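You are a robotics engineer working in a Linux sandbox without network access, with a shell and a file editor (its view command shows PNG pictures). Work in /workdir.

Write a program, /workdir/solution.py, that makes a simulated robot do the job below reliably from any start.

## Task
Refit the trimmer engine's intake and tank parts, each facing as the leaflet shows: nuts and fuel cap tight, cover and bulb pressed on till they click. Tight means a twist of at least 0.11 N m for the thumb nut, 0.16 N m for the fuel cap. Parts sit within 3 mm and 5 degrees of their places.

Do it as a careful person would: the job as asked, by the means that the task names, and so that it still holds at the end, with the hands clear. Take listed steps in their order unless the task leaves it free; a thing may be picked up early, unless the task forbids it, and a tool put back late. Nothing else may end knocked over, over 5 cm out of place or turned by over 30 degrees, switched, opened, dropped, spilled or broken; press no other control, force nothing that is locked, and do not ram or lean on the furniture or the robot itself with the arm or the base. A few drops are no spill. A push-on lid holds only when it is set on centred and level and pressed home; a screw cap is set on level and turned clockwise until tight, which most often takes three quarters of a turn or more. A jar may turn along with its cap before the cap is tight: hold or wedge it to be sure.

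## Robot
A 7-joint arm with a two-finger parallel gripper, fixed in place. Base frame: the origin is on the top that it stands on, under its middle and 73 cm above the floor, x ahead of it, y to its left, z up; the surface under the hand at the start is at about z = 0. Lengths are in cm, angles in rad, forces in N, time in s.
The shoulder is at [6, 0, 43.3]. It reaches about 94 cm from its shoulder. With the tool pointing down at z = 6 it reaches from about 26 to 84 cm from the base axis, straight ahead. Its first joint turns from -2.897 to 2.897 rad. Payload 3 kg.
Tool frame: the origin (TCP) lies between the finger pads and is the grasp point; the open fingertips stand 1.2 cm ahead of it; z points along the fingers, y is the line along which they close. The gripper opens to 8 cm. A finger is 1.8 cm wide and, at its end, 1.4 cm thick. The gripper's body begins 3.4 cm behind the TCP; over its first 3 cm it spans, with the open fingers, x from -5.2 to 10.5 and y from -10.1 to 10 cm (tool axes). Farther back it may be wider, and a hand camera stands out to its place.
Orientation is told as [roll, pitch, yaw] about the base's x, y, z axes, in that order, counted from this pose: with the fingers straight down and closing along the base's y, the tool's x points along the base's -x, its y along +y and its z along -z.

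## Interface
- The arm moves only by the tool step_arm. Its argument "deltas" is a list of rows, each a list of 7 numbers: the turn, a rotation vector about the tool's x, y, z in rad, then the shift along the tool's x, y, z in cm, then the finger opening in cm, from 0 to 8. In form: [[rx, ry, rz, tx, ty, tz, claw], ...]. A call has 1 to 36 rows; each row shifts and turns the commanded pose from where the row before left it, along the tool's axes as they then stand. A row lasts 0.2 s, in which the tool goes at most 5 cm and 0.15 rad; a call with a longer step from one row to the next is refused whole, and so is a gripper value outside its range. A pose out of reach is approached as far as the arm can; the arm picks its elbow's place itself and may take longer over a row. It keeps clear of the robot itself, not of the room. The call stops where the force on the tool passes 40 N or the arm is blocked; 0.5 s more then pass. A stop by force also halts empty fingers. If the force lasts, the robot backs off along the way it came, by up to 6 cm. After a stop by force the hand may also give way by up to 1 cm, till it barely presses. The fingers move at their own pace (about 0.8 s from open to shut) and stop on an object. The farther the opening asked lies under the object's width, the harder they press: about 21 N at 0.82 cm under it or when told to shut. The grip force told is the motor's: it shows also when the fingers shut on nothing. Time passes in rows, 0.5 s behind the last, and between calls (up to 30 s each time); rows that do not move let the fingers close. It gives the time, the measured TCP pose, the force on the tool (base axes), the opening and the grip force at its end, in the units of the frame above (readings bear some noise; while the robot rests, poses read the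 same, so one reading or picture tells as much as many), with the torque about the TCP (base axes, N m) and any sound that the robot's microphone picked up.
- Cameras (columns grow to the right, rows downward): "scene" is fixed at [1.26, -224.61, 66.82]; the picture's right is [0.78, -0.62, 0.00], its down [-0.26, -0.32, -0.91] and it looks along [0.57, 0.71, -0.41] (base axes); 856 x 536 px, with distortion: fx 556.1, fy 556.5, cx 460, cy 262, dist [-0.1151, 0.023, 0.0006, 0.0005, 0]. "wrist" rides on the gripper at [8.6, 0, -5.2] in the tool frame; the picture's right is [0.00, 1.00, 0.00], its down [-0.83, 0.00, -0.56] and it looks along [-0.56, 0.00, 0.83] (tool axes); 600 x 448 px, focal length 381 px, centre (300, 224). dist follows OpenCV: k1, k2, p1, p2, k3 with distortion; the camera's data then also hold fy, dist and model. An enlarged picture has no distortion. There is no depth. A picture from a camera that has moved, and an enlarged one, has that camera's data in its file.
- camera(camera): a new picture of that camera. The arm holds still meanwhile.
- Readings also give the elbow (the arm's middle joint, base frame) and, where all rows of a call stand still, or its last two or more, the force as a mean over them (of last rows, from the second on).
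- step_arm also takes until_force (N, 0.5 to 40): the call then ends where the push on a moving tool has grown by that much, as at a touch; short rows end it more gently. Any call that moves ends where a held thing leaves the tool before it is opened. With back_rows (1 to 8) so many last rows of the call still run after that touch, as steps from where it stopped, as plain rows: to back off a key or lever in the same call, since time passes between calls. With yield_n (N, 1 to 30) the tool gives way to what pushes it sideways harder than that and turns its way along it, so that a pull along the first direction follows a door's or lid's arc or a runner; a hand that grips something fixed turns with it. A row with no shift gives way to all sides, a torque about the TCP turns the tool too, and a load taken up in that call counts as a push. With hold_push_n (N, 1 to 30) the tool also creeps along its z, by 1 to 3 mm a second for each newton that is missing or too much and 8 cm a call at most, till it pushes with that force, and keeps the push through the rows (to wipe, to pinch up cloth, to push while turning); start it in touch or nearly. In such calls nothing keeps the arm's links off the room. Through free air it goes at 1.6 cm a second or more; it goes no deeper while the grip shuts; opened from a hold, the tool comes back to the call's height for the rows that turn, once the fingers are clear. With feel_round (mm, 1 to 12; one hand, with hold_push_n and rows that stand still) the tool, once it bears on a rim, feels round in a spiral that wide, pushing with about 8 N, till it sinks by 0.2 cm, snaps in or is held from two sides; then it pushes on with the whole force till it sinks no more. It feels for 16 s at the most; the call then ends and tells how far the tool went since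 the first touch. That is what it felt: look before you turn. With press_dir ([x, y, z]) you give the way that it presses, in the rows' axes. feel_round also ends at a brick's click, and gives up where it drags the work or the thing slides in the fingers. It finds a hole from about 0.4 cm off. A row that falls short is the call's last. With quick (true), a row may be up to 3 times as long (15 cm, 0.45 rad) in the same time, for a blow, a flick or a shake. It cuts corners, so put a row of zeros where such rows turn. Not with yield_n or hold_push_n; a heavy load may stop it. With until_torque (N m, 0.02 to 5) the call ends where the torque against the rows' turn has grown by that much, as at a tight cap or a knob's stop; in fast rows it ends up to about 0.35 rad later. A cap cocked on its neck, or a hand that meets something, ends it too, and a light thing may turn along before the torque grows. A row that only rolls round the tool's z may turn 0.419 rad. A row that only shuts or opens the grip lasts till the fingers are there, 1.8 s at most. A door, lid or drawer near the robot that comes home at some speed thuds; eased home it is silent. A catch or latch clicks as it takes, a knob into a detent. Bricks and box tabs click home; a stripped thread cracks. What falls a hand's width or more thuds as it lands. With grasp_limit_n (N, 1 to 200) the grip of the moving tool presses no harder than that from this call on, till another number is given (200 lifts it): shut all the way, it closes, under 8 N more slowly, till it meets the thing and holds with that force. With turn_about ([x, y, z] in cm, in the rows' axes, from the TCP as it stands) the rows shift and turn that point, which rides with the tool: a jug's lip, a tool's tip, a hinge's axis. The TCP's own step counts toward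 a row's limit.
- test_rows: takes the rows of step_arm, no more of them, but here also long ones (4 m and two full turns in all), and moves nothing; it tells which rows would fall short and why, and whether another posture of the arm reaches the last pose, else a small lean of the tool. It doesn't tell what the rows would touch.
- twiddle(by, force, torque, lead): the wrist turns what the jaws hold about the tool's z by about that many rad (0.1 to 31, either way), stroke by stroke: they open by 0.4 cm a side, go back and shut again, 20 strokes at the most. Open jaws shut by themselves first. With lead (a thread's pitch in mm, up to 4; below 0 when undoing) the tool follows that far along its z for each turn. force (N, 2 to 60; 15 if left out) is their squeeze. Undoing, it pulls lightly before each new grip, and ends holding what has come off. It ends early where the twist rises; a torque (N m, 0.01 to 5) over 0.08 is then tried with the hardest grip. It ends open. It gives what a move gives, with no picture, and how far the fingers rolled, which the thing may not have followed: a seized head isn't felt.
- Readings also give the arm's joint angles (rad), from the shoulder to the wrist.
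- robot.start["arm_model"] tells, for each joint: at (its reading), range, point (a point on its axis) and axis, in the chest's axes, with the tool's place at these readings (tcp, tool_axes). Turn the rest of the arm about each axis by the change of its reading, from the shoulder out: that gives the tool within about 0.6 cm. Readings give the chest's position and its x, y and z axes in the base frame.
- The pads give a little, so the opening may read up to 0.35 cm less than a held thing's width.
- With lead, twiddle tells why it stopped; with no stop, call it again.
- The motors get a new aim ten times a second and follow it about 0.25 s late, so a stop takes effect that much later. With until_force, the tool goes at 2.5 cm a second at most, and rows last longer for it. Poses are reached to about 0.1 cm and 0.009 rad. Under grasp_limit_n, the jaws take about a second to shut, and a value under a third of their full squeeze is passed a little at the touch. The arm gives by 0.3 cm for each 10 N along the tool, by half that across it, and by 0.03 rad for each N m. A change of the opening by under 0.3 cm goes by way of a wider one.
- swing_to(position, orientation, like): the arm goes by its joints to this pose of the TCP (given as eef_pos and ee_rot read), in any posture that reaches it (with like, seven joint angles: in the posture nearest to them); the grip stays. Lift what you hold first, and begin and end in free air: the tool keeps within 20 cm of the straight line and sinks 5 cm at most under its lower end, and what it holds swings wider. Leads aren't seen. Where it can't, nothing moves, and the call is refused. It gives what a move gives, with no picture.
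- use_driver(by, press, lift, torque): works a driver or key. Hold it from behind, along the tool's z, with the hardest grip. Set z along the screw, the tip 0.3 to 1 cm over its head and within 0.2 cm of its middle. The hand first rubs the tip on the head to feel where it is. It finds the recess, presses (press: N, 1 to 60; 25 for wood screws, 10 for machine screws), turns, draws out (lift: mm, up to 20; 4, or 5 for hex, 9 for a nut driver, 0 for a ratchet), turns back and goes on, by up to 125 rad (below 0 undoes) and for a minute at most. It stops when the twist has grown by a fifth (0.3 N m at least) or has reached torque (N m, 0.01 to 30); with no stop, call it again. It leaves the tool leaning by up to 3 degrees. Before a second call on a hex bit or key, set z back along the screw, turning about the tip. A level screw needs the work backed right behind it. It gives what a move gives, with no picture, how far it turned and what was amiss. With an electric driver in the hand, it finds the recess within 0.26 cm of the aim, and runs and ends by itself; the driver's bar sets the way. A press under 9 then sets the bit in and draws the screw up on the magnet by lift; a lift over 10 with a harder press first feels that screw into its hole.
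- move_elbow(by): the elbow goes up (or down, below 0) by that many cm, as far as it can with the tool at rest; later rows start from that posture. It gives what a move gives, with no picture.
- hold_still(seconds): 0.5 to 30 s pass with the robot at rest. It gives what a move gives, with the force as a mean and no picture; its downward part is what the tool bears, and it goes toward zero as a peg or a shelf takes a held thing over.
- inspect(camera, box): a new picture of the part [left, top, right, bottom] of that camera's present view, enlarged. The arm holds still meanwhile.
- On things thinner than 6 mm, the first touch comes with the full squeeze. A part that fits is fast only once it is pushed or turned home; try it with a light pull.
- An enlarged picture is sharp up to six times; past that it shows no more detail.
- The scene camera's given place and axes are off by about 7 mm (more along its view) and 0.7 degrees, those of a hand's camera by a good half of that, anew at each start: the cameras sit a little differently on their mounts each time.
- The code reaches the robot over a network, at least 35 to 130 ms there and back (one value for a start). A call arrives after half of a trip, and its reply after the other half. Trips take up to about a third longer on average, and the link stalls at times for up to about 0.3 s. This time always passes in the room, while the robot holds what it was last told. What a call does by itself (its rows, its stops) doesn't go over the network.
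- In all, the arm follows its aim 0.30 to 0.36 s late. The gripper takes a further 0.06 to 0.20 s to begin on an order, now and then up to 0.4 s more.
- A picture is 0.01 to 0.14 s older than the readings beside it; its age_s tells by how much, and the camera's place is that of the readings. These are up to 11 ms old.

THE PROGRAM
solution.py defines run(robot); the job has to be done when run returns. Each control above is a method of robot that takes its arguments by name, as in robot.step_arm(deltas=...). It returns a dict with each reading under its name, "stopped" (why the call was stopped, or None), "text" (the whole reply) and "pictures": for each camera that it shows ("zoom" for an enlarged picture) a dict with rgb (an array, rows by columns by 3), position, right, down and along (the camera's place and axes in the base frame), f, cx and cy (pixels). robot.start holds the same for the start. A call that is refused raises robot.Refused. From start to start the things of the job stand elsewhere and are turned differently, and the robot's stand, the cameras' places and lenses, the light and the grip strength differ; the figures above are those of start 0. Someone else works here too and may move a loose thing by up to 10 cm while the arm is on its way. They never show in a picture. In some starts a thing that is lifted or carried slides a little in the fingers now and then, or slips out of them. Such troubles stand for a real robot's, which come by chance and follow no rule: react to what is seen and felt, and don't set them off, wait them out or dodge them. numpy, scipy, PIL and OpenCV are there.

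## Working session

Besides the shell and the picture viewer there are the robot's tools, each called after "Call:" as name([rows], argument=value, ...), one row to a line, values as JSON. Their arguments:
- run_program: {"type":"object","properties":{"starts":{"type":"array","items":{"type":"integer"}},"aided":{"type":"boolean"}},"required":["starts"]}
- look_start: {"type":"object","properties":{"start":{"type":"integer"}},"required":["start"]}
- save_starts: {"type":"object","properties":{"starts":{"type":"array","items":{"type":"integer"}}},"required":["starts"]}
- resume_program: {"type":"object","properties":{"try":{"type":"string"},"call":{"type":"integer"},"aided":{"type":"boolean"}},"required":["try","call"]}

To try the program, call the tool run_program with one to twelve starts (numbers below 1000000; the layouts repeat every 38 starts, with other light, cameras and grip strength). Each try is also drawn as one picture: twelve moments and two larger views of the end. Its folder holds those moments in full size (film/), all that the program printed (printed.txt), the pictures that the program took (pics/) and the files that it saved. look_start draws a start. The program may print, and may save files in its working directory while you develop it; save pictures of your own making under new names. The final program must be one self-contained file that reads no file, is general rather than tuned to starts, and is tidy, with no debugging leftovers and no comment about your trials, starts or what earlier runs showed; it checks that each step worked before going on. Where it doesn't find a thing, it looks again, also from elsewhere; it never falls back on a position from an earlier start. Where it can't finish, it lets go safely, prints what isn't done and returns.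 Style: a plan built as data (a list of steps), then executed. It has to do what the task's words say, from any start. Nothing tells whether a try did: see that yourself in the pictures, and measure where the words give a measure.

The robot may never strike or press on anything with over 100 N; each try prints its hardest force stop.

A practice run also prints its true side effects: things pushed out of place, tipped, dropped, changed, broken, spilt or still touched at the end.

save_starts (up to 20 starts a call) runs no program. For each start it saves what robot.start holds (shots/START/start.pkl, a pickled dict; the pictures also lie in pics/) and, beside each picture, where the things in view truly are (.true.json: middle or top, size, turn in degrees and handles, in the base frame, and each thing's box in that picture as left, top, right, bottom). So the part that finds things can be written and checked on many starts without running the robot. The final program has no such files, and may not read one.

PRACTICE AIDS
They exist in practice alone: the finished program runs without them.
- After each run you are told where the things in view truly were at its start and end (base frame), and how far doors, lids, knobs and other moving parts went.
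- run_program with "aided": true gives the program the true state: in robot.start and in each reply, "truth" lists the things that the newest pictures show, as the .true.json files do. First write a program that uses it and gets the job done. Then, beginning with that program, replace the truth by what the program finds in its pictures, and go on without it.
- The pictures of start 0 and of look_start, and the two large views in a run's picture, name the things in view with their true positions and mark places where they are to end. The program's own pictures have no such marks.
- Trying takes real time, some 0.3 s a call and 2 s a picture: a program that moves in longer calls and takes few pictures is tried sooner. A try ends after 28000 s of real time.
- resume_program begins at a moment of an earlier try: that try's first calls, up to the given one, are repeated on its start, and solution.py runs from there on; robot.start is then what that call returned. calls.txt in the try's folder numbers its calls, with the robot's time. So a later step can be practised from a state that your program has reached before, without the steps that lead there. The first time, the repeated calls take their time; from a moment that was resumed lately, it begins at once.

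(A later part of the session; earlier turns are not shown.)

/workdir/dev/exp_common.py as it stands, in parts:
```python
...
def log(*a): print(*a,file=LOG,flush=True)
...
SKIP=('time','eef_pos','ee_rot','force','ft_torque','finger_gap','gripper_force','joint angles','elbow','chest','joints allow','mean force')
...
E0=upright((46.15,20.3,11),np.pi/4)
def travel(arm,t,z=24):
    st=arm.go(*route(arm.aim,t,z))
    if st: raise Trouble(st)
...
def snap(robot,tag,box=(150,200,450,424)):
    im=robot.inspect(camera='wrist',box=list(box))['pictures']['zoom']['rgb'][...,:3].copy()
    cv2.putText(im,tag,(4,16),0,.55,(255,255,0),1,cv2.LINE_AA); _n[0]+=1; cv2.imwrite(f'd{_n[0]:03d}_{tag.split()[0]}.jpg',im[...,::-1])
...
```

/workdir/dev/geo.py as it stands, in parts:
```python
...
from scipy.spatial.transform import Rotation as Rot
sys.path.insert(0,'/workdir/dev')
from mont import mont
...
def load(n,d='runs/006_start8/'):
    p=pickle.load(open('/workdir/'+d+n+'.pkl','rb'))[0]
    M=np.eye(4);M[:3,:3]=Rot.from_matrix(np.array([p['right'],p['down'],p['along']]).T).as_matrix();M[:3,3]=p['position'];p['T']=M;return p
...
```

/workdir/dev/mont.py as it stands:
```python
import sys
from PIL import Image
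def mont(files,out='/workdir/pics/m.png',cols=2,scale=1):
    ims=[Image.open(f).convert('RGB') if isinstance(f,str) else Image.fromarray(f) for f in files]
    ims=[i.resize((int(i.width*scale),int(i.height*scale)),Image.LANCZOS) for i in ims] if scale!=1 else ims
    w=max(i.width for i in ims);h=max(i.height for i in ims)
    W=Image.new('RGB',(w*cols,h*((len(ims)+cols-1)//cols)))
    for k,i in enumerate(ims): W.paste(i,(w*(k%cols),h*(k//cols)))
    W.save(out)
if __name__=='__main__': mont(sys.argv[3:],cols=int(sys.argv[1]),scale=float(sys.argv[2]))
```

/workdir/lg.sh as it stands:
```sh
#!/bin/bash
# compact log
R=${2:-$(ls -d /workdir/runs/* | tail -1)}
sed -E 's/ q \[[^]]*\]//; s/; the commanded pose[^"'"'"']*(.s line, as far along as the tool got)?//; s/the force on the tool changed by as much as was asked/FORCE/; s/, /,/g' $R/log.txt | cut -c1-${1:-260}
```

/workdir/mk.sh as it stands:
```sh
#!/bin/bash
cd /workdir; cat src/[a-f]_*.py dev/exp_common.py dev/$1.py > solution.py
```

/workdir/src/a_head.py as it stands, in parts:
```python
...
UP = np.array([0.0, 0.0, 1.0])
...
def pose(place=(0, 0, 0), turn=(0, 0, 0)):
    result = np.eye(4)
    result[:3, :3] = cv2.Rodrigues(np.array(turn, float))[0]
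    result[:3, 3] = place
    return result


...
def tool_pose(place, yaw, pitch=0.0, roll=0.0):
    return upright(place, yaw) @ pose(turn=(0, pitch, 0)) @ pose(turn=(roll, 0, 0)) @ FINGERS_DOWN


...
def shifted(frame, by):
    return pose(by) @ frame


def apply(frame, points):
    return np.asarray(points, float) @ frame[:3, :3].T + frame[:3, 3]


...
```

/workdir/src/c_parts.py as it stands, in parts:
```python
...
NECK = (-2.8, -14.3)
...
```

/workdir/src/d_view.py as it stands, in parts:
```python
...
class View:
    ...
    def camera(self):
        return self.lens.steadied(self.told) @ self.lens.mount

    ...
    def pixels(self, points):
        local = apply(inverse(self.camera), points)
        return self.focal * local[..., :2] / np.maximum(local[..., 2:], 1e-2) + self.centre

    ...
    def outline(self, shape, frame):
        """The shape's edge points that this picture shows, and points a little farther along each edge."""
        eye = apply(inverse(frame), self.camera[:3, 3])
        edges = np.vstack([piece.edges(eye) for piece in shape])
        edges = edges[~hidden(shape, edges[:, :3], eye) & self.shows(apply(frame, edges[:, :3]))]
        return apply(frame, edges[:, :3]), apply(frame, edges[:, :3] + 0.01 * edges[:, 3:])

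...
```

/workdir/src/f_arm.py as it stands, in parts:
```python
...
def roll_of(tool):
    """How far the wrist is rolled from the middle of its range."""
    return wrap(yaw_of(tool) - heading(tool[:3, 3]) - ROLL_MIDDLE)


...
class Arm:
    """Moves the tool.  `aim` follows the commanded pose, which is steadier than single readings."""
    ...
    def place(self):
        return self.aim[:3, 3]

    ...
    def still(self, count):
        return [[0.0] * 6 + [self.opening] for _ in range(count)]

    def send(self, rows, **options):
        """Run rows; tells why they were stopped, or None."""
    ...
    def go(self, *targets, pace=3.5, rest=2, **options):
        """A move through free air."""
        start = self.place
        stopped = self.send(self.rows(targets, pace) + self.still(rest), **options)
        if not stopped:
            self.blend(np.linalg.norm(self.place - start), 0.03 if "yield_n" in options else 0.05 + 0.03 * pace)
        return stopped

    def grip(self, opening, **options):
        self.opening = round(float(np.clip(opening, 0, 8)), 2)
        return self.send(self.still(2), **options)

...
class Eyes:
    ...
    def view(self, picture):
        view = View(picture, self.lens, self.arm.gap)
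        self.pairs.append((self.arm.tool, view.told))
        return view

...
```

```bash
cd /workdir && R=$(ls -d runs/* | tail -1); ./lg.sh 300 | grep -E "^[^ ]|TRUTH|\['|\[\""; python3 dev/mont.py 6 .5 $(ls $R/d*.jpg)
```

```text
    . 396.2 [47.58,21.68,21.96] [-0.002,0.021,-1.747] F [0.7,-0.7,1.1] T [0.02,-0.04,0.02] g 2.48 0.1 el 5.0 ['out of reach,approached as far as the arm can: row 1']
thumb nut H [0.061 0.    1.98 ]
    . 427.1 [44.79,18.91,19.32] [0.001,0.0,0.791] F [-0.3,0.7,0.0] T [-0.01,0.03,-0.03] g 1.43 44.2 el -0.9 ["stopped in row 12: FORCE"]
DOWN True [-0.005 -0.02   0.49  -0.     0.002 -0.   ]
    . 495.4 [44.75,18.92,18.93] [-0.007,0.007,-2.011] F [0.03,0.12,0.02] T [-0.01,0.02,0.01] g 2.52 0.0 el 7.5 ['fingers rolled: 18.5','strokes: 7']
TW [-1.9    0.052  5.951]
    . 561.4 [44.76,18.88,18.71] [-0.007,0.009,-2.021] F [-0.01,0.12,0.12] T [0.01,0.03,0.02] g 2.52 0.0 el 7.1 ['fingers rolled: 15.708','strokes: 6']
TW [-1.917  0.018  5.731]
    . 601.6 [44.75,18.87,18.72] [0.004,0.014,-1.464] F [-0.09,-0.06,0.13] T [-0.02,0.02,0.0] g 2.47 0.2 el 5.5 ['fingers rolled: 5.585','strokes: 4','stopped: the twist at the wrist rose to the torque asked for']
TW [-1.939  0.043  5.741]
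   TRUTH [{'name': 'thumb nut','centre': [47.6,21.7,17.7],'size': [1.6,1.5,1.8],'yaw': 44.0,'tilt': 0,'foot_top_z': [16.8,18.6]},{'name': 'thumb nut','centre': [44.7,18.9,17.7],'size': [1.6,1.5,1.8],'yaw': 26.0,'tilt': 0,'foot_top_z': [16.8,18.6]}]
air filter H [-0.003  0.     2.03 ]
    . 639.6 [46.16,20.34,18.83] [0.0,0.008,0.787] F [0.6,-0.1,0.9] T [-0.03,-0.01,-0.01] g 4.0 44.1 el -0.9 ["stopped in row 31: FORCE"]
DOWN True [ 0.022  0.021 -0.05  -0.001  0.003  0.   ]
   TRUTH [{'name': 'air filter','centre': [46.1,20.3,17.8],'size': [7.5,4.1,2.0],'yaw': 45.0,'tilt': 0,'foot_top_z': [16.8,18.8]}]
filter cover H [-0.008  0.     2.09 ]
    . 671.0 [46.22,20.35,19.48] [-0.002,0.009,0.785] F [1.1,0.4,0.4] T [-0.02,0.04,0.03] g 5.35 44.5 el -0.7 ["stopped in row 27: FORCE"]
DOWN True [ 0.074 -0.018  0.54  -0.002  0.005  0.   ]
    . 673.7 [46.24,20.36,19.46] [-0.002,0.012,0.784] F [-0.1,-0.7,1.9] T [-0.06,0.04,0.04] g 5.35 43.8 el -0.9 ["stopped in row 10: FORCE"]
PRESS 10 [ 0.089 -0.025  0.52  -0.002  0.008 -0.001]
    . 678.1 [46.22,20.38,19.19] [-0.002,0.012,0.784] F [0.5,0.8,1.4] T [0.03,-0.03,-0.01] g 5.35 43.6 el -0.8 ["stopped in row 19: FORCE"]
PRESS 15 [ 0.089  0.003  0.25  -0.002  0.008 -0.001]
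    . 682.4 [46.19,20.33,19.03] [0.0,-0.007,0.782] F [0.2,1.7,2.1] T [0.08,-0.05,0.0] g 5.35 43.8 el -1.0 ["stopped in row 18: FORCE"]
PRESS 20 [ 0.072 -0.007  0.09  -0.    -0.011 -0.003]
    . 686.6 [46.18,20.3,18.87] [-0.002,-0.01,0.78] F [0.0,0.3,0.1] T [0.19,-0.24,0.01] g 5.35 44.0 el -1.3 ['heard: snap',"stopped in row 19: FORCE"]
PRESS 25 [ 0.05  -0.026 -0.07  -0.002 -0.014 -0.005]
    . 691.4 [46.2,20.31,18.86] [-0.003,-0.002,0.78] F [-0.5,0.2,1.5] T [0.01,-0.03,0.06] g 5.33 43.8 el -1.1 ["stopped in row 21: FORCE"]
PRESS 30 [ 0.055 -0.035 -0.08  -0.003 -0.006 -0.005]
   TRUTH [{'name': 'filter cover','centre': [46.2,20.3,18.3],'size': [8.8,5.4,2.8],'yaw': 45.0,'tilt': 0,'foot_top_z': [16.8,19.7]}]
fuel strainer H [0.91  0.    2.582]
    . 723.6 [54.08,8.22,12.66] [-0.009,-0.413,0.386] F [0.0,-0.2,0.5] T [-0.06,0.0,0.0] g 3.02 44.2 el -5.1 ["stopped in row 26: FORCE"]
DOWN True [ 0.043  0.051  0.41  -0.003  0.004 -0.   ]
   TRUTH [{'name': 'fuel strainer','centre': [54.3,8.3,10.9],'size': [3.1,3.0,2.5],'yaw': 45.0,'tilt': 0,'foot_top_z': [9.6,12.1]}]
primer bulb H [0.127 0.    1.417]
    . 756.4 [58.79,12.69,11.42] [0.0,-0.148,0.598] F [0.2,0.6,1.4] T [0.06,0.02,0.0] g 2.28 44.0 el -2.4 ['heard: snap',"stopped in row 19: FORCE"]
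DOWN True [ 0.039 -0.034 -0.02   0.003 -0.003 -0.002]
    . 758.8 [58.79,12.7,11.42] [-0.002,-0.146,0.6] F [1.1,0.6,-0.3] T [0.07,0.0,0.03] g 2.27 44.3 el -2.3 ["stopped in row 9: FORCE"]
PRESS 10 [ 0.043 -0.03  -0.02   0.001 -0.     0.   ]
    . 761.8 [58.8,12.7,11.42] [-0.003,-0.146,0.6] F [-0.3,-0.8,0.6] T [0.02,0.02,0.02] g 2.28 44.1 el -2.3 ["stopped in row 12: FORCE"]
PRESS 15 [ 0.049 -0.038 -0.02   0.     0.    -0.   ]
    . 765.5 [58.8,12.71,11.42] [-0.007,-0.148,0.602] F [1.0,-0.9,1.2] T [-0.02,-0.05,0.03] g 2.28 44.1 el -2.4 ["stopped in row 16: FORCE"]
PRESS 20 [ 0.058 -0.037 -0.02  -0.004 -0.001  0.001]
    . 770.1 [58.81,12.71,11.42] [-0.005,-0.15,0.602] F [-0.1,1.8,1.2] T [-0.08,-0.12,0.02] g 2.26 44.6 el -2.4 ["stopped in row 20: FORCE"]
PRESS 25 [ 0.069 -0.042 -0.02  -0.003 -0.004  0.002]
    . 775.4 [58.83,12.71,11.41] [-0.005,-0.15,0.601] F [-0.2,-0.5,1.8] T [0.0,-0.11,-0.03] g 2.25 44.0 el -2.5 ["stopped in row 24: FORCE"]
PRESS 30 [ 0.083 -0.056 -0.03  -0.003 -0.004  0.001]
   TRUTH [{'name': 'primer bulb','centre': [58.9,12.7,11.4],'size': [2.4,2.3,2.7],'yaw': 42.0,'tilt': 0,'foot_top_z': [10.0,12.7]}]
fuel cap H [0.428 0.    2.243]
    . 809.4 [54.04,8.1,12.55] [0.0,-0.295,0.501] F [-0.4,-0.8,1.2] T [-0.03,0.03,-0.02] g 4.11 43.5 el -4.2 ["stopped in row 29: FORCE"]
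DOWN True [-0.014  0.026 -0.72   0.001  0.002 -0.   ]
   TRUTH [{'name': 'fuel cap','centre': [54.2,8.2,11.7],'size': [4.3,4.3,2.9],'yaw': 45.0,'tilt': 0,'foot_top_z': [10.3,13.2]}]
```

View /workdir/pics/m.png

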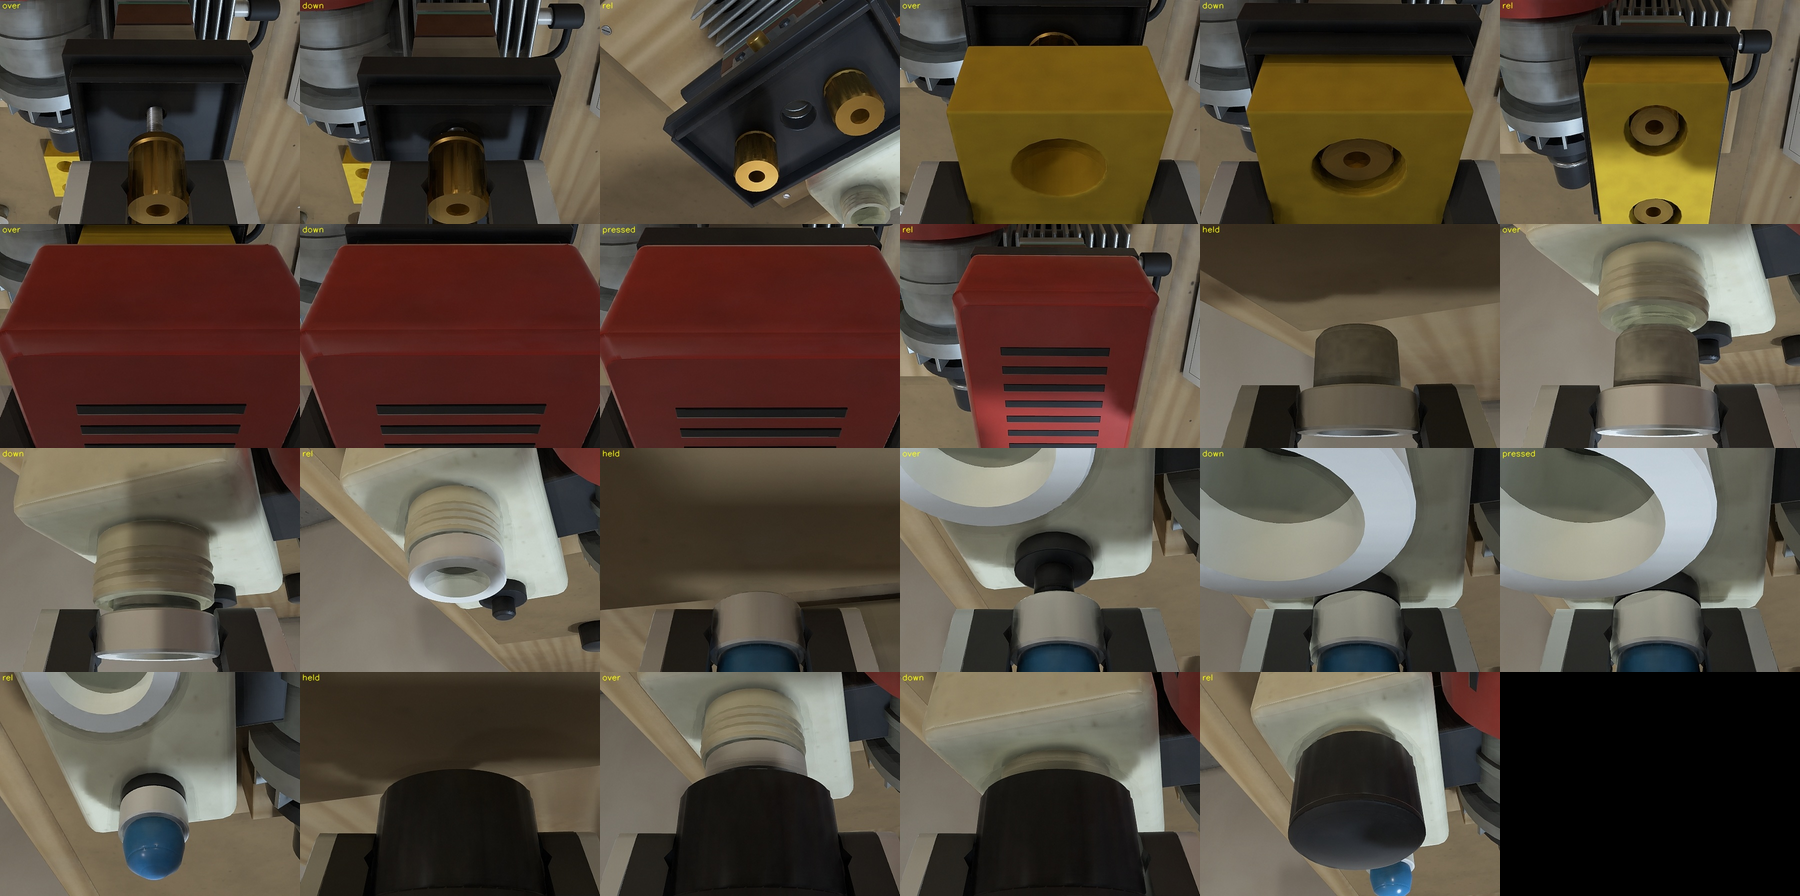

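```bash
cd /workdir && tail -1 runs/017_start6/calls.txt; cat > dev/exp9.py <<'EOF'
def run(robot):
    arm=Arm(robot); arm.opening=5.6
    S=E0@pose((*NECK,-.72)); z=2.4
    yaw=lambda: log([t for t in robot.camera(camera='wrist')['truth'] if 'cap' in t['name']])
    T=lambda y:tool_pose(S[:3,3]+UP*z,y)
    travel(arm,shifted(T(3.5),UP*3),20); arm.go(T(3.5),pace=.2,yield_n=8)
    for s in range(4):
        arm.grip(0)
        for k in range(3):
            st=arm.send([[0,0,.08,0,0,0,0]]*13,until_torque=.12,hold_push_n=3); yaw()
            if st: break
        if st: break
        z=arm.place[2]-S[2,3]; arm.grip(5.2); arm.go(T(3.5))
    z=arm.place[2]-S[2,3]
    for t in (.12,.16,.16,.2,.25,.25,.3,.4):
        arm.grip(5.2); arm.go(T(2.8)); arm.grip(0); log(t)
        st=arm.send([[0,0,.03,0,0,0,0]]*30,until_torque=t); yaw()
    arm.grip(5.2); snap(robot,'cap',(130,190,470,444))
EOF
./mk.sh exp9
```

```text
223 813.5 s camera
```

Call:
resume_program(try="017_start6", call=223, aided=true)

```text
start 6: the program ran to its end; ended at 948 s after 78 calls; force stops 0; side effects: none; picture: runs/018_start6/film.png
truly, at the start (base frame, cm): intake gasket middle [38.0, -15.0, 3.1], turned 45.0 degrees; spacer block middle [37.5, 0.0, 2.0], turned 45.0 degrees; carburettor middle [29.2, -8.0, 2.6], turned 45.0 degrees; choke plate middle [44.2, -8.8, 3.8], turned 45.0 degrees; air box middle [25.5, 4.2, 1.9], turned 45.0 degrees; air filter middle [68.9, 30.8, 2.2], turned 45.0 degrees; fuel strainer middle [83.4, 30.4, 2.5], turned 45.0 degrees; thumb nut middle [73.2, 20.2, 2.1], turned 45.0 degrees; thumb nut middle [77.4, 24.4, 2.1], turned 45.0 degrees; filter cover middle [61.5, 38.9, 2.6], turned 45.0 degrees; fuel cap middle [77.8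, 38.2, 2.7], turned 45.0 degrees; primer bulb middle [71.1, 44.9, 2.6], turned 45.0 degrees; leaflet middle [26.1, 30.8, 13.3], turned 50.0 degrees; trimmer engine middle [50.4, 16.8, 9.5], turned 45.0 degrees
truly, at the end (base frame, cm): spacer block middle [46.1, 20.4, 12.0], turned 44.0 degrees; carburettor middle [46.3, 20.2, 14.1], turned 45.0 degrees; air box middle [46.1, 20.4, 16.7], turned 44.0 degrees; filter cover middle [46.1, 20.4, 18.3], turned 44.0 degrees; fuel cap middle [54.2, 8.2, 11.1], turned 45.0 degrees; primer bulb middle [58.7, 12.7, 11.4], turned 42.0 degrees; trimmer engine middle [50.3, 16.8, 9.5], turned 45.0 degrees; brown work board middle [50.9, 15.6, 1.5], turned 45.0 degrees; leaflet middle [26.1, 30.8, 13.3], turned 50.0 degrees
```

```bash
cd /workdir && ./lg.sh 200 | sed -E "s/'name': 'fuel cap',//; s/'size': [^]]*\],//"
```

```text
    . 813.5 [54.08,8.03,16.66] [0.0,-0.297,0.503] F [0.2,-0.4,-0.6] T [0.01,0.02,0.01] g 5.49 0.0 el -3.4 ['taken']
    . 820.3 [54.15,8.33,15.58] [0.0,-0.002,-2.784] F [0.34,-0.17,-0.47] T [0.01,0.02,0.0] g 5.49 0.1 el -11.9 
    . 824.5 [54.17,8.3,12.59] [0.0,-0.002,-2.784] F [0.11,0.2,0.14] T [-0.03,0.02,-0.01] g 5.49 0.0 el -12.4 
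    . 826.7 [54.2,8.16,12.62] [0.003,-0.004,-2.785] F [-0.38,-2.65,0.26] T [0.01,-0.01,0.07] g 4.19 43.7 el -12.4 
    . 830.1 [54.2,8.21,12.57] [0.0,0.0,2.459] F [1.7,-1.8,2.3] T [-0.02,0.02,0.05] g 4.19 43.3 el -8.4 
[{'centre': [54.2,8.2,11.7],'yaw': -15.0,'tilt': 0,'foot_top_z': [10.2,13.1]}]
    . 833.5 [54.25,8.23,12.5] [0.0,-0.002,1.421] F [2.7,-2.5,3.2] T [0.03,0.06,0.02] g 4.19 43.6 el -5.2 
[{'centre': [54.2,8.2,11.6],'yaw': -75.0,'tilt': 0,'foot_top_z': [10.1,13.1]}]
    . 837.0 [54.28,8.2,12.45] [0.002,-0.004,0.384] F [0.9,-2.4,1.6] T [0.05,0.08,0.07] g 4.19 43.9 el -1.6 
[{'centre': [54.2,8.2,11.6],'yaw': -134.0,'tilt': 0,'foot_top_z': [10.1,13.0]}]
    . 838.8 [54.27,8.23,12.42] [0.002,-0.003,0.382] F [0.2,-0.13,0.09] T [0.03,0.0,-0.02] g 5.23 0.1 el -1.7 
    . 844.6 [54.15,8.31,12.33] [0.003,-0.004,-2.787] F [0.22,0.23,-0.24] T [0.02,-0.02,0.01] g 5.23 0.1 el -12.4 
    . 846.6 [54.23,8.18,12.31] [0.006,-0.004,-2.791] F [1.71,-1.64,0.1] T [0.01,-0.01,0.01] g 4.24 43.8 el -12.3 
    . 850.0 [54.2,8.23,12.25] [0.004,-0.002,2.457] F [0.6,-2.0,5.7] T [0.01,0.03,0.03] g 4.24 44.0 el -8.4 
[{'centre': [54.2,8.2,11.5],'yaw': 166.0,'tilt': 0,'foot_top_z': [10.0,13.0]}]
    . 853.4 [54.22,8.24,12.21] [0.002,-0.002,1.412] F [2.0,-1.4,3.1] T [0.01,0.04,-0.02] g 4.24 43.9 el -4.9 
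[{'centre': [54.2,8.2,11.5],'yaw': 106.0,'tilt': 0,'foot_top_z': [10.0,12.9]}]
    . 856.9 [54.28,8.21,12.17] [0.004,0.002,0.374] F [2.0,-2.0,2.9] T [0.06,-0.08,0.06] g 4.24 43.8 el -1.5 
[{'centre': [54.2,8.2,11.4],'yaw': 47.0,'tilt': 0,'foot_top_z': [10.0,12.9]}]
    . 858.7 [54.28,8.21,12.16] [0.002,0.004,0.374] F [0.07,-0.11,0.05] T [0.01,-0.01,0.0] g 5.2 0.1 el -1.6 
    . 864.5 [54.14,8.28,12.01] [0.005,-0.001,-2.778] F [0.2,-0.06,0.12] T [0.0,0.01,0.01] g 5.2 0.0 el -12.4 
    . 866.7 [54.16,8.21,12.01] [0.007,-0.002,-2.782] F [-0.17,-2.7,0.62] T [0.03,-0.01,0.0] g 4.2 44.1 el -12.6 
    . 870.1 [54.19,8.23,11.95] [0.007,0.0,2.463] F [1.1,-0.9,0.4] T [0.14,0.09,0.01] g 4.2 43.9 el -9.1 
[{'centre': [54.2,8.2,11.4],'yaw': -13.0,'tilt': 0,'foot_top_z': [9.9,12.8]}]
    . 873.5 [54.24,8.25,11.9] [0.009,0.003,1.426] F [-0.3,0.5,3.1] T [0.19,0.17,0.02] g 4.2 44.3 el -5.1 
[{'centre': [54.2,8.2,11.3],'yaw': -73.0,'tilt': 0,'foot_top_z': [9.8,12.8]}]
    . 877.0 [54.28,8.23,11.84] [0.003,-0.002,0.386] F [1.9,0.3,2.9] T [0.07,0.13,0.03] g 4.2 43.9 el -1.9 
[{'centre': [54.2,8.2,11.3],'yaw': -132.0,'tilt': 0,'foot_top_z': [9.8,12.7]}]
    . 878.8 [54.28,8.23,11.84] [0.003,-0.002,0.386] F [0.09,-0.15,0.1] T [-0.02,-0.02,0.01] g 5.23 0.1 el -1.9 
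    . 884.6 [54.19,8.28,11.68] [0.009,-0.002,-2.785] F [-0.02,0.22,0.13] T [0.01,0.02,-0.03] g 5.23 0.1 el -12.1 
    . 886.6 [54.24,8.23,11.7] [0.01,-0.004,-2.787] F [0.38,-0.79,0.08] T [0.05,-0.03,-0.05] g 4.25 43.8 el -12.1 
    . 890.0 [54.24,8.22,11.65] [0.011,0.002,2.461] F [0.7,-2.8,3.2] T [0.16,0.15,0.03] g 4.25 44.3 el -8.6 
[{'centre': [54.2,8.2,11.2],'yaw': 168.0,'tilt': 0,'foot_top_z': [9.7,12.7]}]
    . 893.4 [54.21,8.2,11.61] [0.007,0.007,1.422] F [0.1,-0.7,1.7] T [0.08,0.09,0.01] g 4.25 44.0 el -5.1 
[{'centre': [54.2,8.2,11.2],'yaw': 109.0,'tilt': 0,'foot_top_z': [9.7,12.6]}]
    . 896.4 [54.19,8.21,11.57] [0.005,0.007,0.611] F [1.5,-1.2,1.2] T [0.05,0.01,-0.12] g 4.25 43.7 el -2.5 ['stopped in row 12: the torque grew by the amount asked']
[{'centre': [54.2,8.2,11.1],'yaw': 62.0,'tilt': 0,'foot_top_z': [9.7,12.6]}]
    . 897.9 [54.19,8.21,11.56] [0.005,0.009,0.628] F [0.19,-0.43,0.26] T [0.0,0.01,0.04] g 5.24 0.1 el -2.6 
    . 902.2 [54.23,8.28,11.55] [0.002,0.004,2.813] F [-0.4,0.01,0.34] T [0.0,0.01,0.0] g 5.24 0.1 el -10.2 
    . 904.3 [54.22,8.24,11.55] [0.002,0.004,2.813] F [-0.16,-0.48,0.29] T [0.01,0.01,-0.01] g 4.19 43.7 el -10.2 
0.12
    . 905.3 [54.22,8.24,11.55] [0.002,0.004,2.794] F [-0.2,0.4,0.5] T [0.02,-0.01,-0.16] g 4.19 43.9 el -10.2 ['stopped in row 3: the torque grew by the amount asked']
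[{'centre': [54.2,8.2,11.1],'yaw': 62.0,'tilt': 0,'foot_top_z': [9.7,12.6]}]
    . 906.7 [54.22,8.24,11.55] [0.004,0.004,2.805] F [-0.03,-0.05,0.12] T [-0.01,0.0,0.01] g 5.2 0.0 el -10.2 
    . 908.1 [54.3,8.16,11.56] [0.004,0.004,2.805] F [-0.32,0.27,-0.23] T [0.01,-0.01,0.01] g 5.2 0.1 el -10.2 
    . 910.1 [54.32,8.2,11.57] [-0.002,-0.002,2.807] F [0.09,0.38,0.29] T [-0.01,0.0,-0.02] g 4.19 43.7 el -10.2 
0.16
    . 911.3 [54.32,8.2,11.57] [0.0,-0.002,2.773] F [-0.6,-0.1,-0.2] T [-0.05,-0.02,-0.17] g 4.19 43.6 el -10.3 ['stopped in row 3: the torque grew by the amount asked']
[{'centre': [54.2,8.2,11.1],'yaw': 60.0,'tilt': 0,'foot_top_z': [9.7,12.6]}]
    . 912.7 [54.32,8.2,11.56] [0.0,-0.002,2.784] F [0.25,0.21,-0.02] T [0.0,0.02,-0.01] g 5.18 0.0 el -10.3 
    . 914.1 [54.32,8.2,11.56] [0.0,-0.002,2.81] F [0.11,-0.12,-0.09] T [0.01,-0.02,-0.01] g 5.18 0.1 el -10.1 
    . 915.6 [54.32,8.2,11.56] [0.0,-0.002,2.81] F [-0.12,-0.11,0.08] T [-0.02,0.0,0.04] g 4.14 44.3 el -10.1 
0.16
    . 916.6 [54.32,8.2,11.56] [0.0,-0.002,2.792] F [1.1,-0.9,0.8] T [-0.02,0.0,-0.19] g 4.14 43.9 el -10.0 ['stopped in row 3: the torque grew by the amount asked']
[{'centre': [54.2,8.2,11.1],'yaw': 59.0,'tilt': 0,'foot_top_z': [9.7,12.6]}]
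    . 918.1 [54.32,8.2,11.55] [0.0,-0.001,2.805] F [0.21,0.0,-0.12] T [0.02,0.02,0.0] g 5.14 0.0 el -10.6 
    . 919.4 [54.32,8.2,11.55] [0.0,-0.001,2.805] F [-0.13,-0.05,-0.13] T [-0.01,0.02,0.02] g 5.14 0.1 el -10.6 
    . 920.8 [54.28,8.2,11.55] [0.0,-0.002,2.812] F [0.15,0.19,0.09] T [0.04,-0.01,0.04] g 4.12 43.9 el -10.3 
0.2
    . 922.1 [54.28,8.2,11.55] [0.0,-0.002,2.749] F [0.6,0.6,0.3] T [0.02,-0.01,-0.21] g 4.12 43.9 el -9.9 ['stopped in row 3: the torque grew by the amount asked']
[{'centre': [54.2,8.2,11.1],'yaw': 55.0,'tilt': 0,'foot_top_z': [9.7,12.6]}]
    . 923.6 [54.28,8.2,11.54] [0.0,-0.002,2.759] F [-0.02,0.15,0.04] T [-0.01,0.0,0.06] g 5.23 0.1 el -10.3 
    . 925.0 [54.28,8.2,11.54] [0.0,-0.002,2.807] F [0.09,-0.19,0.01] T [0.02,0.04,-0.01] g 5.23 0.0 el -10.1 
    . 926.5 [54.28,8.2,11.54] [0.0,-0.002,2.805] F [0.22,-0.2,0.04] T [0.01,0.0,0.01] g 4.1 44.3 el -10.1 
0.25
    . 927.7 [54.28,8.2,11.54] [0.0,-0.002,2.77] F [-1.0,1.1,-0.1] T [0.0,-0.03,-0.28] g 4.1 44.4 el -10.2 ['stopped in row 3: the torque grew by the amount asked']
[{'centre': [54.2,8.2,11.1],'yaw': 53.0,'tilt': 0,'foot_top_z': [9.7,12.6]}]
    . 929.1 [54.28,8.2,11.54] [0.0,-0.002,2.78] F [-0.2,0.11,0.11] T [0.01,0.0,0.01] g 5.2 0.0 el -10.1 
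    . 930.5 [54.28,8.19,11.52] [0.0,-0.002,2.808] F [0.11,0.15,0.09] T [0.0,-0.01,-0.01] g 5.2 0.1 el -10.5 
    . 932.1 [54.28,8.2,11.53] [0.002,-0.002,2.808] F [0.22,0.06,0.06] T [-0.05,-0.01,-0.06] g 4.17 43.9 el -10.5 
0.25
    . 933.2 [54.28,8.2,11.53] [0.003,-0.001,2.78] F [-0.6,0.5,-0.3] T [-0.03,0.01,-0.25] g 4.17 43.9 el -10.2 ['stopped in row 3: the torque grew by the amount asked']
[{'centre': [54.2,8.2,11.1],'yaw': 52.0,'tilt': 0,'foot_top_z': [9.7,12.6]}]
    . 934.6 [54.28,8.2,11.52] [0.004,-0.002,2.793] F [-0.21,-0.15,-0.04] T [0.0,0.0,-0.05] g 5.26 0.1 el -10.4 
    . 935.9 [54.27,8.18,11.65] [0.003,-0.002,2.813] F [-0.19,-0.22,0.07] T [-0.03,0.02,0.0] g 5.26 0.1 el -10.2 
    . 938.2 [54.27,8.18,11.64] [0.002,-0.002,2.813] F [0.09,0.23,0.03] T [0.01,-0.03,0.01] g 4.16 43.2 el -10.4 
0.3
    . 940.8 [54.27,8.17,11.63] [0.0,0.0,2.686] F [0.7,-0.3,0.5] T [0.02,0.0,0.05] g 4.16 43.9 el -9.6 ['stopped in row 7: the torque grew by the amount asked']
[{'centre': [54.2,8.2,11.1],'yaw': 45.0,'tilt': 0,'foot_top_z': [9.6,12.6]}]
    . 942.3 [54.27,8.17,11.62] [0.0,0.0,2.688] F [0.04,-0.04,0.02] T [0.04,-0.02,0.0] g 5.17 0.1 el -9.6 
    . 943.6 [54.25,8.21,11.53] [0.0,0.0,2.801] F [0.13,-0.16,0.28] T [0.0,0.02,0.02] g 5.17 0.1 el -10.2 
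    . 945.7 [54.24,8.15,11.52] [0.004,-0.002,2.8] F [-2.04,-1.94,0.56] T [0.01,-0.01,-0.01] g 4.25 44.4 el -10.3 
0.4
    . 946.7 [54.25,8.15,11.52] [0.002,-0.001,2.785] F [1.0,-0.3,0.1] T [0.02,0.05,-0.27] g 4.25 44.1 el -10.3 ['stopped in row 3: the torque grew by the amount asked']
[{'centre': [54.2,8.2,11.1],'yaw': 45.0,'tilt': 0,'foot_top_z': [9.7,12.6]}]
    . 948.1 [54.25,8.15,11.52] [0.002,-0.002,2.796] F [-0.06,-0.02,0.17] T [0.0,-0.01,0.03] g 5.24 0.1 el -10.3 
```

```bash
cd /workdir && sed -n '97,102p' runs/014_start6/calls.txt; cat > dev/exp10.py <<'EOF'
def run(robot):
    arm=Arm(robot); nut=arm.gap<2; arm.opening=0 if nut else 5.6
    name,lead,w,t0=('nut',.08,2.4,.1) if nut else ('cap',.3,5.2,.12)
    P=arm.place.copy() if nut else apply(E0,(*NECK,1.68))
    yaw=lambda: [(t['yaw'],t['foot_top_z'][0]) for t in robot.camera(camera='wrist')['truth'] if name in t['name'] and t['centre'][2]>8]
    T=lambda y:tool_pose(P,y)
    if not nut: travel(arm,shifted(T(3.3),UP*3),20); arm.go(T(3.3),pace=.2,yield_n=8)
    for s in range(12):
        arm.grip(0)
        room=roll_of(arm.aim)+(2.4 if nut else .8); n=int(room/.2)
        zs=np.diff(np.round(np.arange(n+1)*.2*lead/2/np.pi,2))
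        st=arm.send([[0,0,.2,0,0,float(z),0] for z in zs],until_torque=t0); log(yaw())
        if st: break
        P[2]-=zs.sum(); arm.grip(w); n=int((2.3-roll_of(arm.aim))/.4); arm.send([[0,0,-.4,0,0,0,w]]*n+arm.still(1))
    Arm.note=_note
    for k in range(26):
        arm.send([[0,0,.025,0,0,0,0]]*2); log(arm.reply['ee_rot'][2],arm.reply['ft_torque'][2],arm.gap,yaw() if k%2 else '',[l for l in arm.reply['text'].split('\n') if not l.startswith(SKIP)])
EOF
./mk.sh exp10
```

```text
97 225.7 s step_arm
98 225.8 s inspect
99 229.2 s step_arm
100 229.3 s inspect
101 297.6 s twiddle
102 297.6 s inspect
```

Call:
resume_program(try="014_start6", call=100, aided=true)

```text
start 6: the program ran to its end; ended at 364 s after 87 calls; force stops 0; side effects: engine nut1 is still touched; picture: runs/019_start6/film.png
truly, at the start (base frame, cm): intake gasket middle [38.0, -15.0, 3.1], turned 45.0 degrees; spacer block middle [37.5, 0.0, 2.0], turned 45.0 degrees; carburettor middle [29.2, -8.0, 2.6], turned 45.0 degrees; choke plate middle [44.2, -8.8, 3.8], turned 45.0 degrees; air box middle [25.5, 4.2, 1.9], turned 45.0 degrees; air filter middle [68.9, 30.8, 2.2], turned 45.0 degrees; fuel strainer middle [83.4, 30.4, 2.5], turned 45.0 degrees; thumb nut middle [73.2, 20.2, 2.1], turned 45.0 degrees; thumb nut middle [77.4, 24.4, 2.1], turned 45.0 degrees; filter cover middle [61.5, 38.9, 2.6], turned 45.0 degrees; fuel cap middle [77.8, 38.2, 2.7], turned 45.0 degrees; primer bulb middle [71.1, 44.9, 2.6], turned 45.0 degrees; leaflet middle [26.1, 30.8, 13.3], turned 50.0 degrees; trimmer engine middle [50.4, 16.8, 9.5], turned 45.0 degrees
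truly, at the end (base frame, cm): intake gasket middle [46.2, 20.4, 11.1], turned 45.0 degrees; spacer block middle [46.2, 20.4, 12.0], turned 45.0 degrees; carburettor middle [46.3, 20.2, 14.1], turned 45.0 degrees; choke plate middle [47.2, 21.3, 16.3], turned 44.0 degrees; air box middle [46.2, 20.4, 16.7], turned 44.0 degrees; air filter middle [68.9, 30.8, 2.2], turned 45.0 degrees; fuel strainer middle [83.4, 30.4, 2.5], turned 45.0 degrees; thumb nut middle [47.6, 21.7, 17.7], turned 11.0 degrees; filter cover middle [61.5, 38.9, 2.6], turned 45.0 degrees; fuel cap middle [77.8, 38.2, 2.7], turned 45.0 degrees; primer bulb middle [71.1, 44.9, 2.6], turned 45.0 degrees; trimmer engine middle [50.4, 16.8, 9.5], turned 45.0 degrees; brown work board middle [50.9, 15.6, 1.5], turned 45.0 degrees; leaflet middle [26.1, 30.8, 13.3], turned 50.0 degrees
```

```bash
cd /workdir && ./lg.sh 200 
```

```text
    . 229.3 [47.58,21.69,19.37] [0.0,0.001,0.789] F [-0.2,-0.6,-0.5] T [0.03,0.03,0.01] g 1.42 44.1 el -0.6 ['2.99 times; it has an f,cx and cy of its own']
    . 230.5 [47.58,21.69,19.37] [0.0,0.001,0.789] F [-0.04,-0.4,-0.03] T [-0.01,-0.01,0.04] g 1.42 44.1 el -0.6 
    . 233.0 [47.59,21.71,19.34] [0.0,0.002,-1.005] F [0.6,0.3,-0.5] T [0.01,0.0,0.0] g 1.42 44.4 el 1.4 
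[(-58.0,17.3)]
    . 234.4 [47.58,21.71,19.34] [0.0,0.002,-1.014] F [0.05,0.03,0.36] T [-0.05,-0.02,0.03] g 2.36 0.1 el 1.4 
    . 237.6 [47.56,21.74,19.36] [0.003,0.0,-2.897] F [-0.5,0.6,-0.3] T [0.04,-0.02,-0.01] g 2.36 0.1 el -4.8 
    . 239.0 [47.57,21.7,19.36] [0.003,0.0,-2.899] F [0.11,-1.52,-0.04] T [-0.09,0.02,0.0] g 1.45 43.8 el -4.8 
    . 244.2 [47.59,21.68,19.29] [-0.002,0.002,-1.018] F [-1.9,-1.8,2.2] T [0.03,0.0,0.01] g 1.45 44.7 el 1.4 
[(50.0,17.2)]
    . 245.6 [47.68,21.76,19.28] [-0.002,0.002,-1.009] F [-0.65,-0.37,0.42] T [0.04,0.0,0.02] g 2.44 0.1 el 1.4 
    . 248.8 [47.57,21.7,19.22] [0.004,0.004,-2.896] F [0.5,0.3,0.1] T [-0.02,0.01,-0.02] g 2.44 0.1 el -5.0 
    . 250.3 [47.56,21.71,19.22] [0.004,0.004,-2.897] F [-0.25,0.29,0.02] T [0.01,-0.02,-0.02] g 1.44 44.4 el -5.0 
    . 255.5 [47.6,21.7,19.19] [0.0,0.001,-1.009] F [-0.5,0.4,-0.4] T [0.0,-0.02,0.02] g 1.44 44.5 el 1.4 
[(158.0,17.2)]
    . 256.9 [47.6,21.7,19.19] [0.0,0.001,-1.009] F [-0.06,-0.02,0.27] T [0.0,-0.01,0.02] g 2.34 0.0 el 1.4 
    . 260.1 [47.59,21.74,19.19] [0.005,0.0,-2.89] F [0.4,0.6,0.2] T [0.0,-0.01,0.01] g 2.34 0.1 el -5.2 
    . 261.4 [47.59,21.71,19.18] [0.005,0.0,-2.892] F [0.23,-0.75,0.08] T [0.02,-0.01,-0.02] g 1.47 44.2 el -5.2 
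    . 266.7 [47.6,21.7,19.09] [-0.002,0.002,-1.01] F [-0.4,-0.7,0.4] T [0.12,-0.17,0.0] g 1.47 44.3 el 1.2 
[(-94.0,17.1)]
    . 268.1 [47.6,21.7,19.08] [-0.002,0.002,-1.01] F [-0.11,0.08,0.07] T [0.04,-0.01,-0.01] g 2.35 0.1 el 1.2 
    . 271.3 [47.59,21.72,19.12] [0.003,0.002,-2.896] F [0.1,-0.9,-0.2] T [0.01,-0.01,0.01] g 2.35 0.1 el -5.3 
    . 272.8 [47.59,21.71,19.11] [0.003,0.002,-2.897] F [0.12,-0.68,0.27] T [-0.01,0.03,0.01] g 1.45 44.1 el -5.3 
    . 278.0 [47.6,21.7,19.06] [0.0,0.002,-1.012] F [0.3,0.0,0.3] T [0.0,-0.01,0.01] g 1.45 43.8 el 1.3 
[(14.0,17.1)]
    . 279.4 [47.61,21.7,19.05] [-0.003,0.002,-1.013] F [-0.05,-0.06,-0.08] T [0.03,0.01,-0.01] g 2.35 0.1 el 1.3 
    . 282.6 [47.58,21.75,19.05] [0.005,0.0,-2.898] F [0.2,-1.2,0.3] T [0.02,0.0,0.01] g 2.35 0.1 el -5.5 
    . 284.0 [47.59,21.71,19.05] [0.005,0.0,-2.899] F [0.18,-1.24,-0.06] T [-0.03,-0.02,-0.01] g 1.47 43.9 el -5.5 
    . 289.1 [47.58,21.69,19.02] [0.0,0.002,-1.009] F [-0.3,-0.5,0.8] T [0.02,0.03,0.0] g 1.47 44.2 el 2.0 
[(122.0,17.0)]
    . 290.5 [47.58,21.69,19.02] [0.0,0.002,-1.009] F [0.0,0.01,-0.09] T [0.05,0.02,0.0] g 2.36 0.2 el 2.0 
    . 293.7 [47.55,21.72,19.03] [0.003,0.0,-2.893] F [0.9,0.4,0.2] T [0.02,0.0,-0.05] g 2.36 0.1 el -5.1 
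    . 295.1 [47.56,21.7,19.03] [0.003,0.0,-2.893] F [0.19,-0.8,0.06] T [-0.02,-0.02,-0.03] g 1.44 44.2 el -5.1 
    . 300.2 [47.58,21.68,18.98] [0.0,0.002,-1.011] F [-0.3,1.2,0.5] T [0.02,0.01,-0.02] g 1.44 43.7 el 1.8 
[(-130.0,17.0)]
    . 301.9 [47.58,21.68,18.97] [0.0,0.002,-1.012] F [0.07,-0.02,0.12] T [0.03,-0.02,0.01] g 2.34 0.0 el 1.8 
    . 305.1 [47.54,21.64,18.93] [0.004,0.0,-2.892] F [0.5,-0.2,0.0] T [0.03,-0.02,0.0] g 2.34 0.0 el -5.4 
    . 306.7 [47.52,21.69,18.92] [0.003,0.0,-2.894] F [-0.57,1.62,0.05] T [0.0,0.05,0.02] g 1.46 44.0 el -5.4 
    . 311.9 [47.62,21.65,18.87] [0.0,0.002,-1.012] F [1.1,-2.8,0.3] T [0.0,0.02,0.0] g 1.46 43.4 el 1.8 
[(-22.0,16.9)]
    . 313.5 [47.54,21.73,18.86] [0.0,0.002,-1.014] F [-0.09,-0.13,-0.04] T [0.01,0.04,0.0] g 2.37 0.1 el 1.8 
    . 316.6 [47.56,21.75,18.93] [0.0,0.0,-2.89] F [0.6,-0.6,0.3] T [0.03,0.02,-0.05] g 2.37 0.0 el -5.7 
    . 318.0 [47.56,21.7,18.93] [0.002,0.0,-2.892] F [0.25,-1.53,0.01] T [0.0,-0.01,0.01] g 1.44 44.4 el -5.7 
    . 323.2 [47.6,21.69,18.86] [0.0,-0.002,-1.009] F [-0.1,-1.1,-0.3] T [0.02,0.02,0.04] g 1.44 44.3 el 2.1 
[(86.0,16.8)]
    . 324.8 [47.6,21.68,18.86] [0.0,-0.002,-1.009] F [-0.17,-0.03,0.12] T [0.02,0.02,-0.03] g 2.36 0.0 el 2.1 
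    . 327.9 [47.57,21.72,18.82] [0.003,-0.002,-2.894] F [0.0,0.0,0.3] T [0.04,-0.01,0.02] g 2.36 0.2 el -5.6 
    . 329.5 [47.57,21.7,18.82] [0.003,-0.002,-2.895] F [0.04,-0.21,0.0] T [-0.01,-0.01,-0.01] g 1.45 44.2 el -5.6 
    . 331.3 [47.57,21.71,18.81] [0.005,-0.004,2.848] F [-0.5,0.1,0.2] T [-0.02,0.03,-0.11] g 1.45 44.0 el -4.3 ['stopped in row 4: the torque grew by the amount asked']
[(55.0,16.8)]
2.812 0.05 1.45  []
2.763 0.14 1.45 [(50.0,16.8)] []
2.712 0.07 1.45  []
2.66 0.11 1.45 [(44.0,16.8)] []
2.613 0.11 1.45  []
2.564 0.15 1.45 [(39.0,16.8)] []
2.513 0.12 1.45  []
2.464 0.13 1.45 [(33.0,16.8)] []
2.416 0.22 1.45  []
2.367 0.17 1.45 [(29.0,16.8)] []
2.32 0.21 1.45  []
2.269 0.21 1.45 [(24.0,16.8)] []
2.22 0.31 1.46  []
2.171 0.25 1.46 [(20.0,16.8)] []
2.121 0.23 1.46  []
2.068 0.27 1.46 [(15.0,16.8)] []
2.018 0.32 1.45  []
1.971 0.29 1.46 [(13.0,16.8)] []
1.918 0.3 1.48  []
1.864 0.16 1.48 [(12.0,16.8)] []
1.818 0.25 1.49  []
1.768 0.22 1.49 [(11.0,16.8)] []
1.717 0.19 1.49  []
1.665 0.09 1.48 [(11.0,16.8)] []
1.613 0.07 1.47  []
1.562 0.03 1.46 [(11.0,16.8)] []
```

Call:
resume_program(try="017_start6", call=223, aided=true)

```text
start 6: the program ran to its end; ended at 900 s after 64 calls; force stops 0; side effects: engine fuel cap is still touched; picture: runs/020_start6/film.png
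truly, at the start (base frame, cm): intake gasket middle [38.0, -15.0, 3.1], turned 45.0 degrees; spacer block middle [37.5, 0.0, 2.0], turned 45.0 degrees; carburettor middle [29.2, -8.0, 2.6], turned 45.0 degrees; choke plate middle [44.2, -8.8, 3.8], turned 45.0 degrees; air box middle [25.5, 4.2, 1.9], turned 45.0 degrees; air filter middle [68.9, 30.8, 2.2], turned 45.0 degrees; fuel strainer middle [83.4, 30.4, 2.5], turned 45.0 degrees; thumb nut middle [73.2, 20.2, 2.1], turned 45.0 degrees; thumb nut middle [77.4, 24.4, 2.1], turned 45.0 degrees; filter cover middle [61.5, 38.9, 2.6], turned 45.0 degrees; fuel cap middle [77.8, 38.2, 2.7], turned 45.0 degrees; primer bulb middle [71.1, 44.9, 2.6], turned 45.0 degrees; leaflet middle [26.1, 30.8, 13.3], turned 50.0 degrees; trimmer engine middle [50.4, 16.8, 9.5], turned 45.0 degrees
truly, at the end (base frame, cm): spacer block middle [46.1, 20.4, 12.0], turned 45.0 degrees; carburettor middle [46.3, 20.2, 14.1], turned 45.0 degrees; filter cover middle [46.1, 20.4, 18.3], turned 44.0 degrees; fuel cap middle [54.2, 8.2, 11.1], turned 44.0 degrees; trimmer engine middle [50.3, 16.8, 9.5], turned 45.0 degrees; brown work board middle [50.9, 15.6, 1.5], turned 45.0 degrees; leaflet middle [26.1, 30.8, 13.3], turned 50.0 degrees
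```

```bash
cd /workdir && ./lg.sh 200 | tail -34
```

```text
    . 854.9 [54.2,8.2,12.23] [0.002,-0.002,3.094] F [0.33,-0.95,0.17] T [0.02,0.0,0.01] g 4.19 44.3 el -11.3 
    . 858.4 [54.28,8.2,12.09] [0.002,-0.002,0.3] F [0.6,-0.1,0.2] T [0.02,0.01,0.03] g 4.19 43.6 el -1.7 
[(112.0,9.7)]
    . 859.9 [54.28,8.2,12.09] [0.002,-0.002,0.3] F [0.22,0.0,-0.11] T [0.0,-0.02,0.02] g 5.19 0.2 el -1.7 
    . 862.2 [54.15,8.26,12.07] [-0.005,0.003,3.096] F [0.6,-0.1,0.1] T [0.01,-0.02,-0.04] g 5.19 0.1 el -10.8 
    . 864.3 [54.15,8.21,12.07] [-0.003,0.003,3.095] F [-0.09,-0.62,0.05] T [0.03,-0.01,-0.03] g 4.19 43.8 el -10.8 
    . 866.1 [54.19,8.27,12.03] [-0.003,0.002,2.175] F [-1.3,0.9,0.7] T [0.04,0.01,-0.11] g 4.19 44.1 el -7.6 ['stopped in row 7: the torque grew by the amount asked']
[(60.0,9.7)]
2.161 0.2 4.19  []
2.11 0.23 4.19 [(56.0,9.7)] []
2.064 0.25 4.19  []
2.01 0.28 4.19 [(50.0,9.7)] []
1.965 0.28 4.19  []
1.915 0.27 4.19 [(45.0,9.6)] []
1.887 0.89 4.2  []
1.832 0.77 4.2 [(44.0,9.7)] []
1.777 0.71 4.2  []
1.725 0.62 4.2 [(44.0,9.7)] []
1.676 0.52 4.2  []
1.626 0.54 4.14 [(44.0,9.7)] []
1.583 0.69 4.15  []
1.546 1.28 4.15 [(44.0,9.7)] []
1.501 1.33 4.15  []
1.435 0.98 4.21 [(44.0,9.7)] []
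1.386 0.84 4.22  []
1.333 0.74 4.21 [(44.0,9.7)] []
1.281 0.64 4.21  []
1.232 0.77 4.2 [(44.0,9.7)] []
1.175 0.58 4.19  []
1.128 0.51 4.19 [(44.0,9.7)] []
1.07 0.48 4.15  []
1.035 0.86 4.13 [(44.0,9.7)] []
0.984 0.88 4.19  []
0.941 0.95 4.17 [(44.0,9.7)] []
```

```bash
cd /workdir && cat dev/geo.py; ls runs/013_start6/pics | head -4; cat runs/013_start6/pics/$(ls runs/013_start6/pics | grep zoom.json | head -1); cat > dev/lib.py <<'EOF'
import glob,json,pickle,sys,os,time
sys.path.insert(0,'/workdir/dev')
from mont import mont
exec(''.join(open(f).read() for f in sorted(glob.glob('/workdir/src/*.py'))))
np.set_printoptions(suppress=True,precision=3,linewidth=170)
def overlay(view,*pairs,gamma=.7,tag=''):
    im=(255*(view.rgb/255)**gamma).astype(np.uint8)
    for (shape,frame),c in zip(pairs,[(255,0,255),(0,255,255),(0,255,0)]*20):
        for u in view.pixels(view.outline(shape,frame)[0]): cv2.circle(im,tuple((u*16).astype(int)),11,c,-1,cv2.LINE_AA,4)
    cv2.putText(im,tag,(4,16),0,.55,(255,255,0),1,cv2.LINE_AA)
    return im
EOF
python3 - <<'EOF'
import sys; sys.path.insert(0,'dev')
import pickle
p=pickle.load(open('runs/006_start8/e0.pkl','rb')); print(type(p), p.keys() if isinstance(p,dict) else len(p))
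EOF
```

```text
import pickle,numpy as np,cv2,sys
from scipy.spatial.transform import Rotation as Rot
sys.path.insert(0,'/workdir/dev')
from mont import mont
def T(p=(0,0,0),rv=(0,0,0)):
    M=np.eye(4);M[:3,:3]=Rot.from_rotvec(rv).as_matrix();M[:3,3]=p;return M
def load(n,d='runs/006_start8/'):
    p=pickle.load(open('/workdir/'+d+n+'.pkl','rb'))[0]
    M=np.eye(4);M[:3,:3]=Rot.from_matrix(np.array([p['right'],p['down'],p['along']]).T).as_matrix();M[:3,3]=p['position'];p['T']=M;return p
def proj(p,mount,X):
    M=np.linalg.inv(p['T']@mount);q=X@M[:3,:3].T+M[:3,3]
    return q[...,:2]/q[...,2:]*p['f']+[p['cx']-.5,p['cy']-.5]
def plane(p,mount,F,o,a,b,w,h,s=40,grid=1):
    u,v=np.meshgrid((np.arange(int(w*s))+.5)/s,(np.arange(int(h*s))+.5)/s)
    X=np.array(o)+u[...,None]*np.array(a)+v[...,None]*np.array(b); X=X@F[:3,:3].T+F[:3,3]
    uv=proj(p,mount,X).astype(np.float32); im=cv2.remap(p['rgb'],uv[...,0],uv[...,1],cv2.INTER_CUBIC)
    for i in np.arange(0,w,grid):
        for j in np.arange(0,h,grid): cv2.circle(im,(int(i*s),int(j*s)),1,(255,0,255),-1)
    return im
000_scene.json
000_scene.png
000_wrist.json
000_wrist.png
{"position": [32.03, -21.15, 10.73], "right": [-0.7057, 0.7085, -0.003], "down": [0.5846, 0.5847, 0.5624], "along": [0.4002, 0.3952, -0.8268], "f": 572.1, "cx": 300.0, "cy": 112.0, "age_s": 0.032}<class 'tuple'> 3
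```

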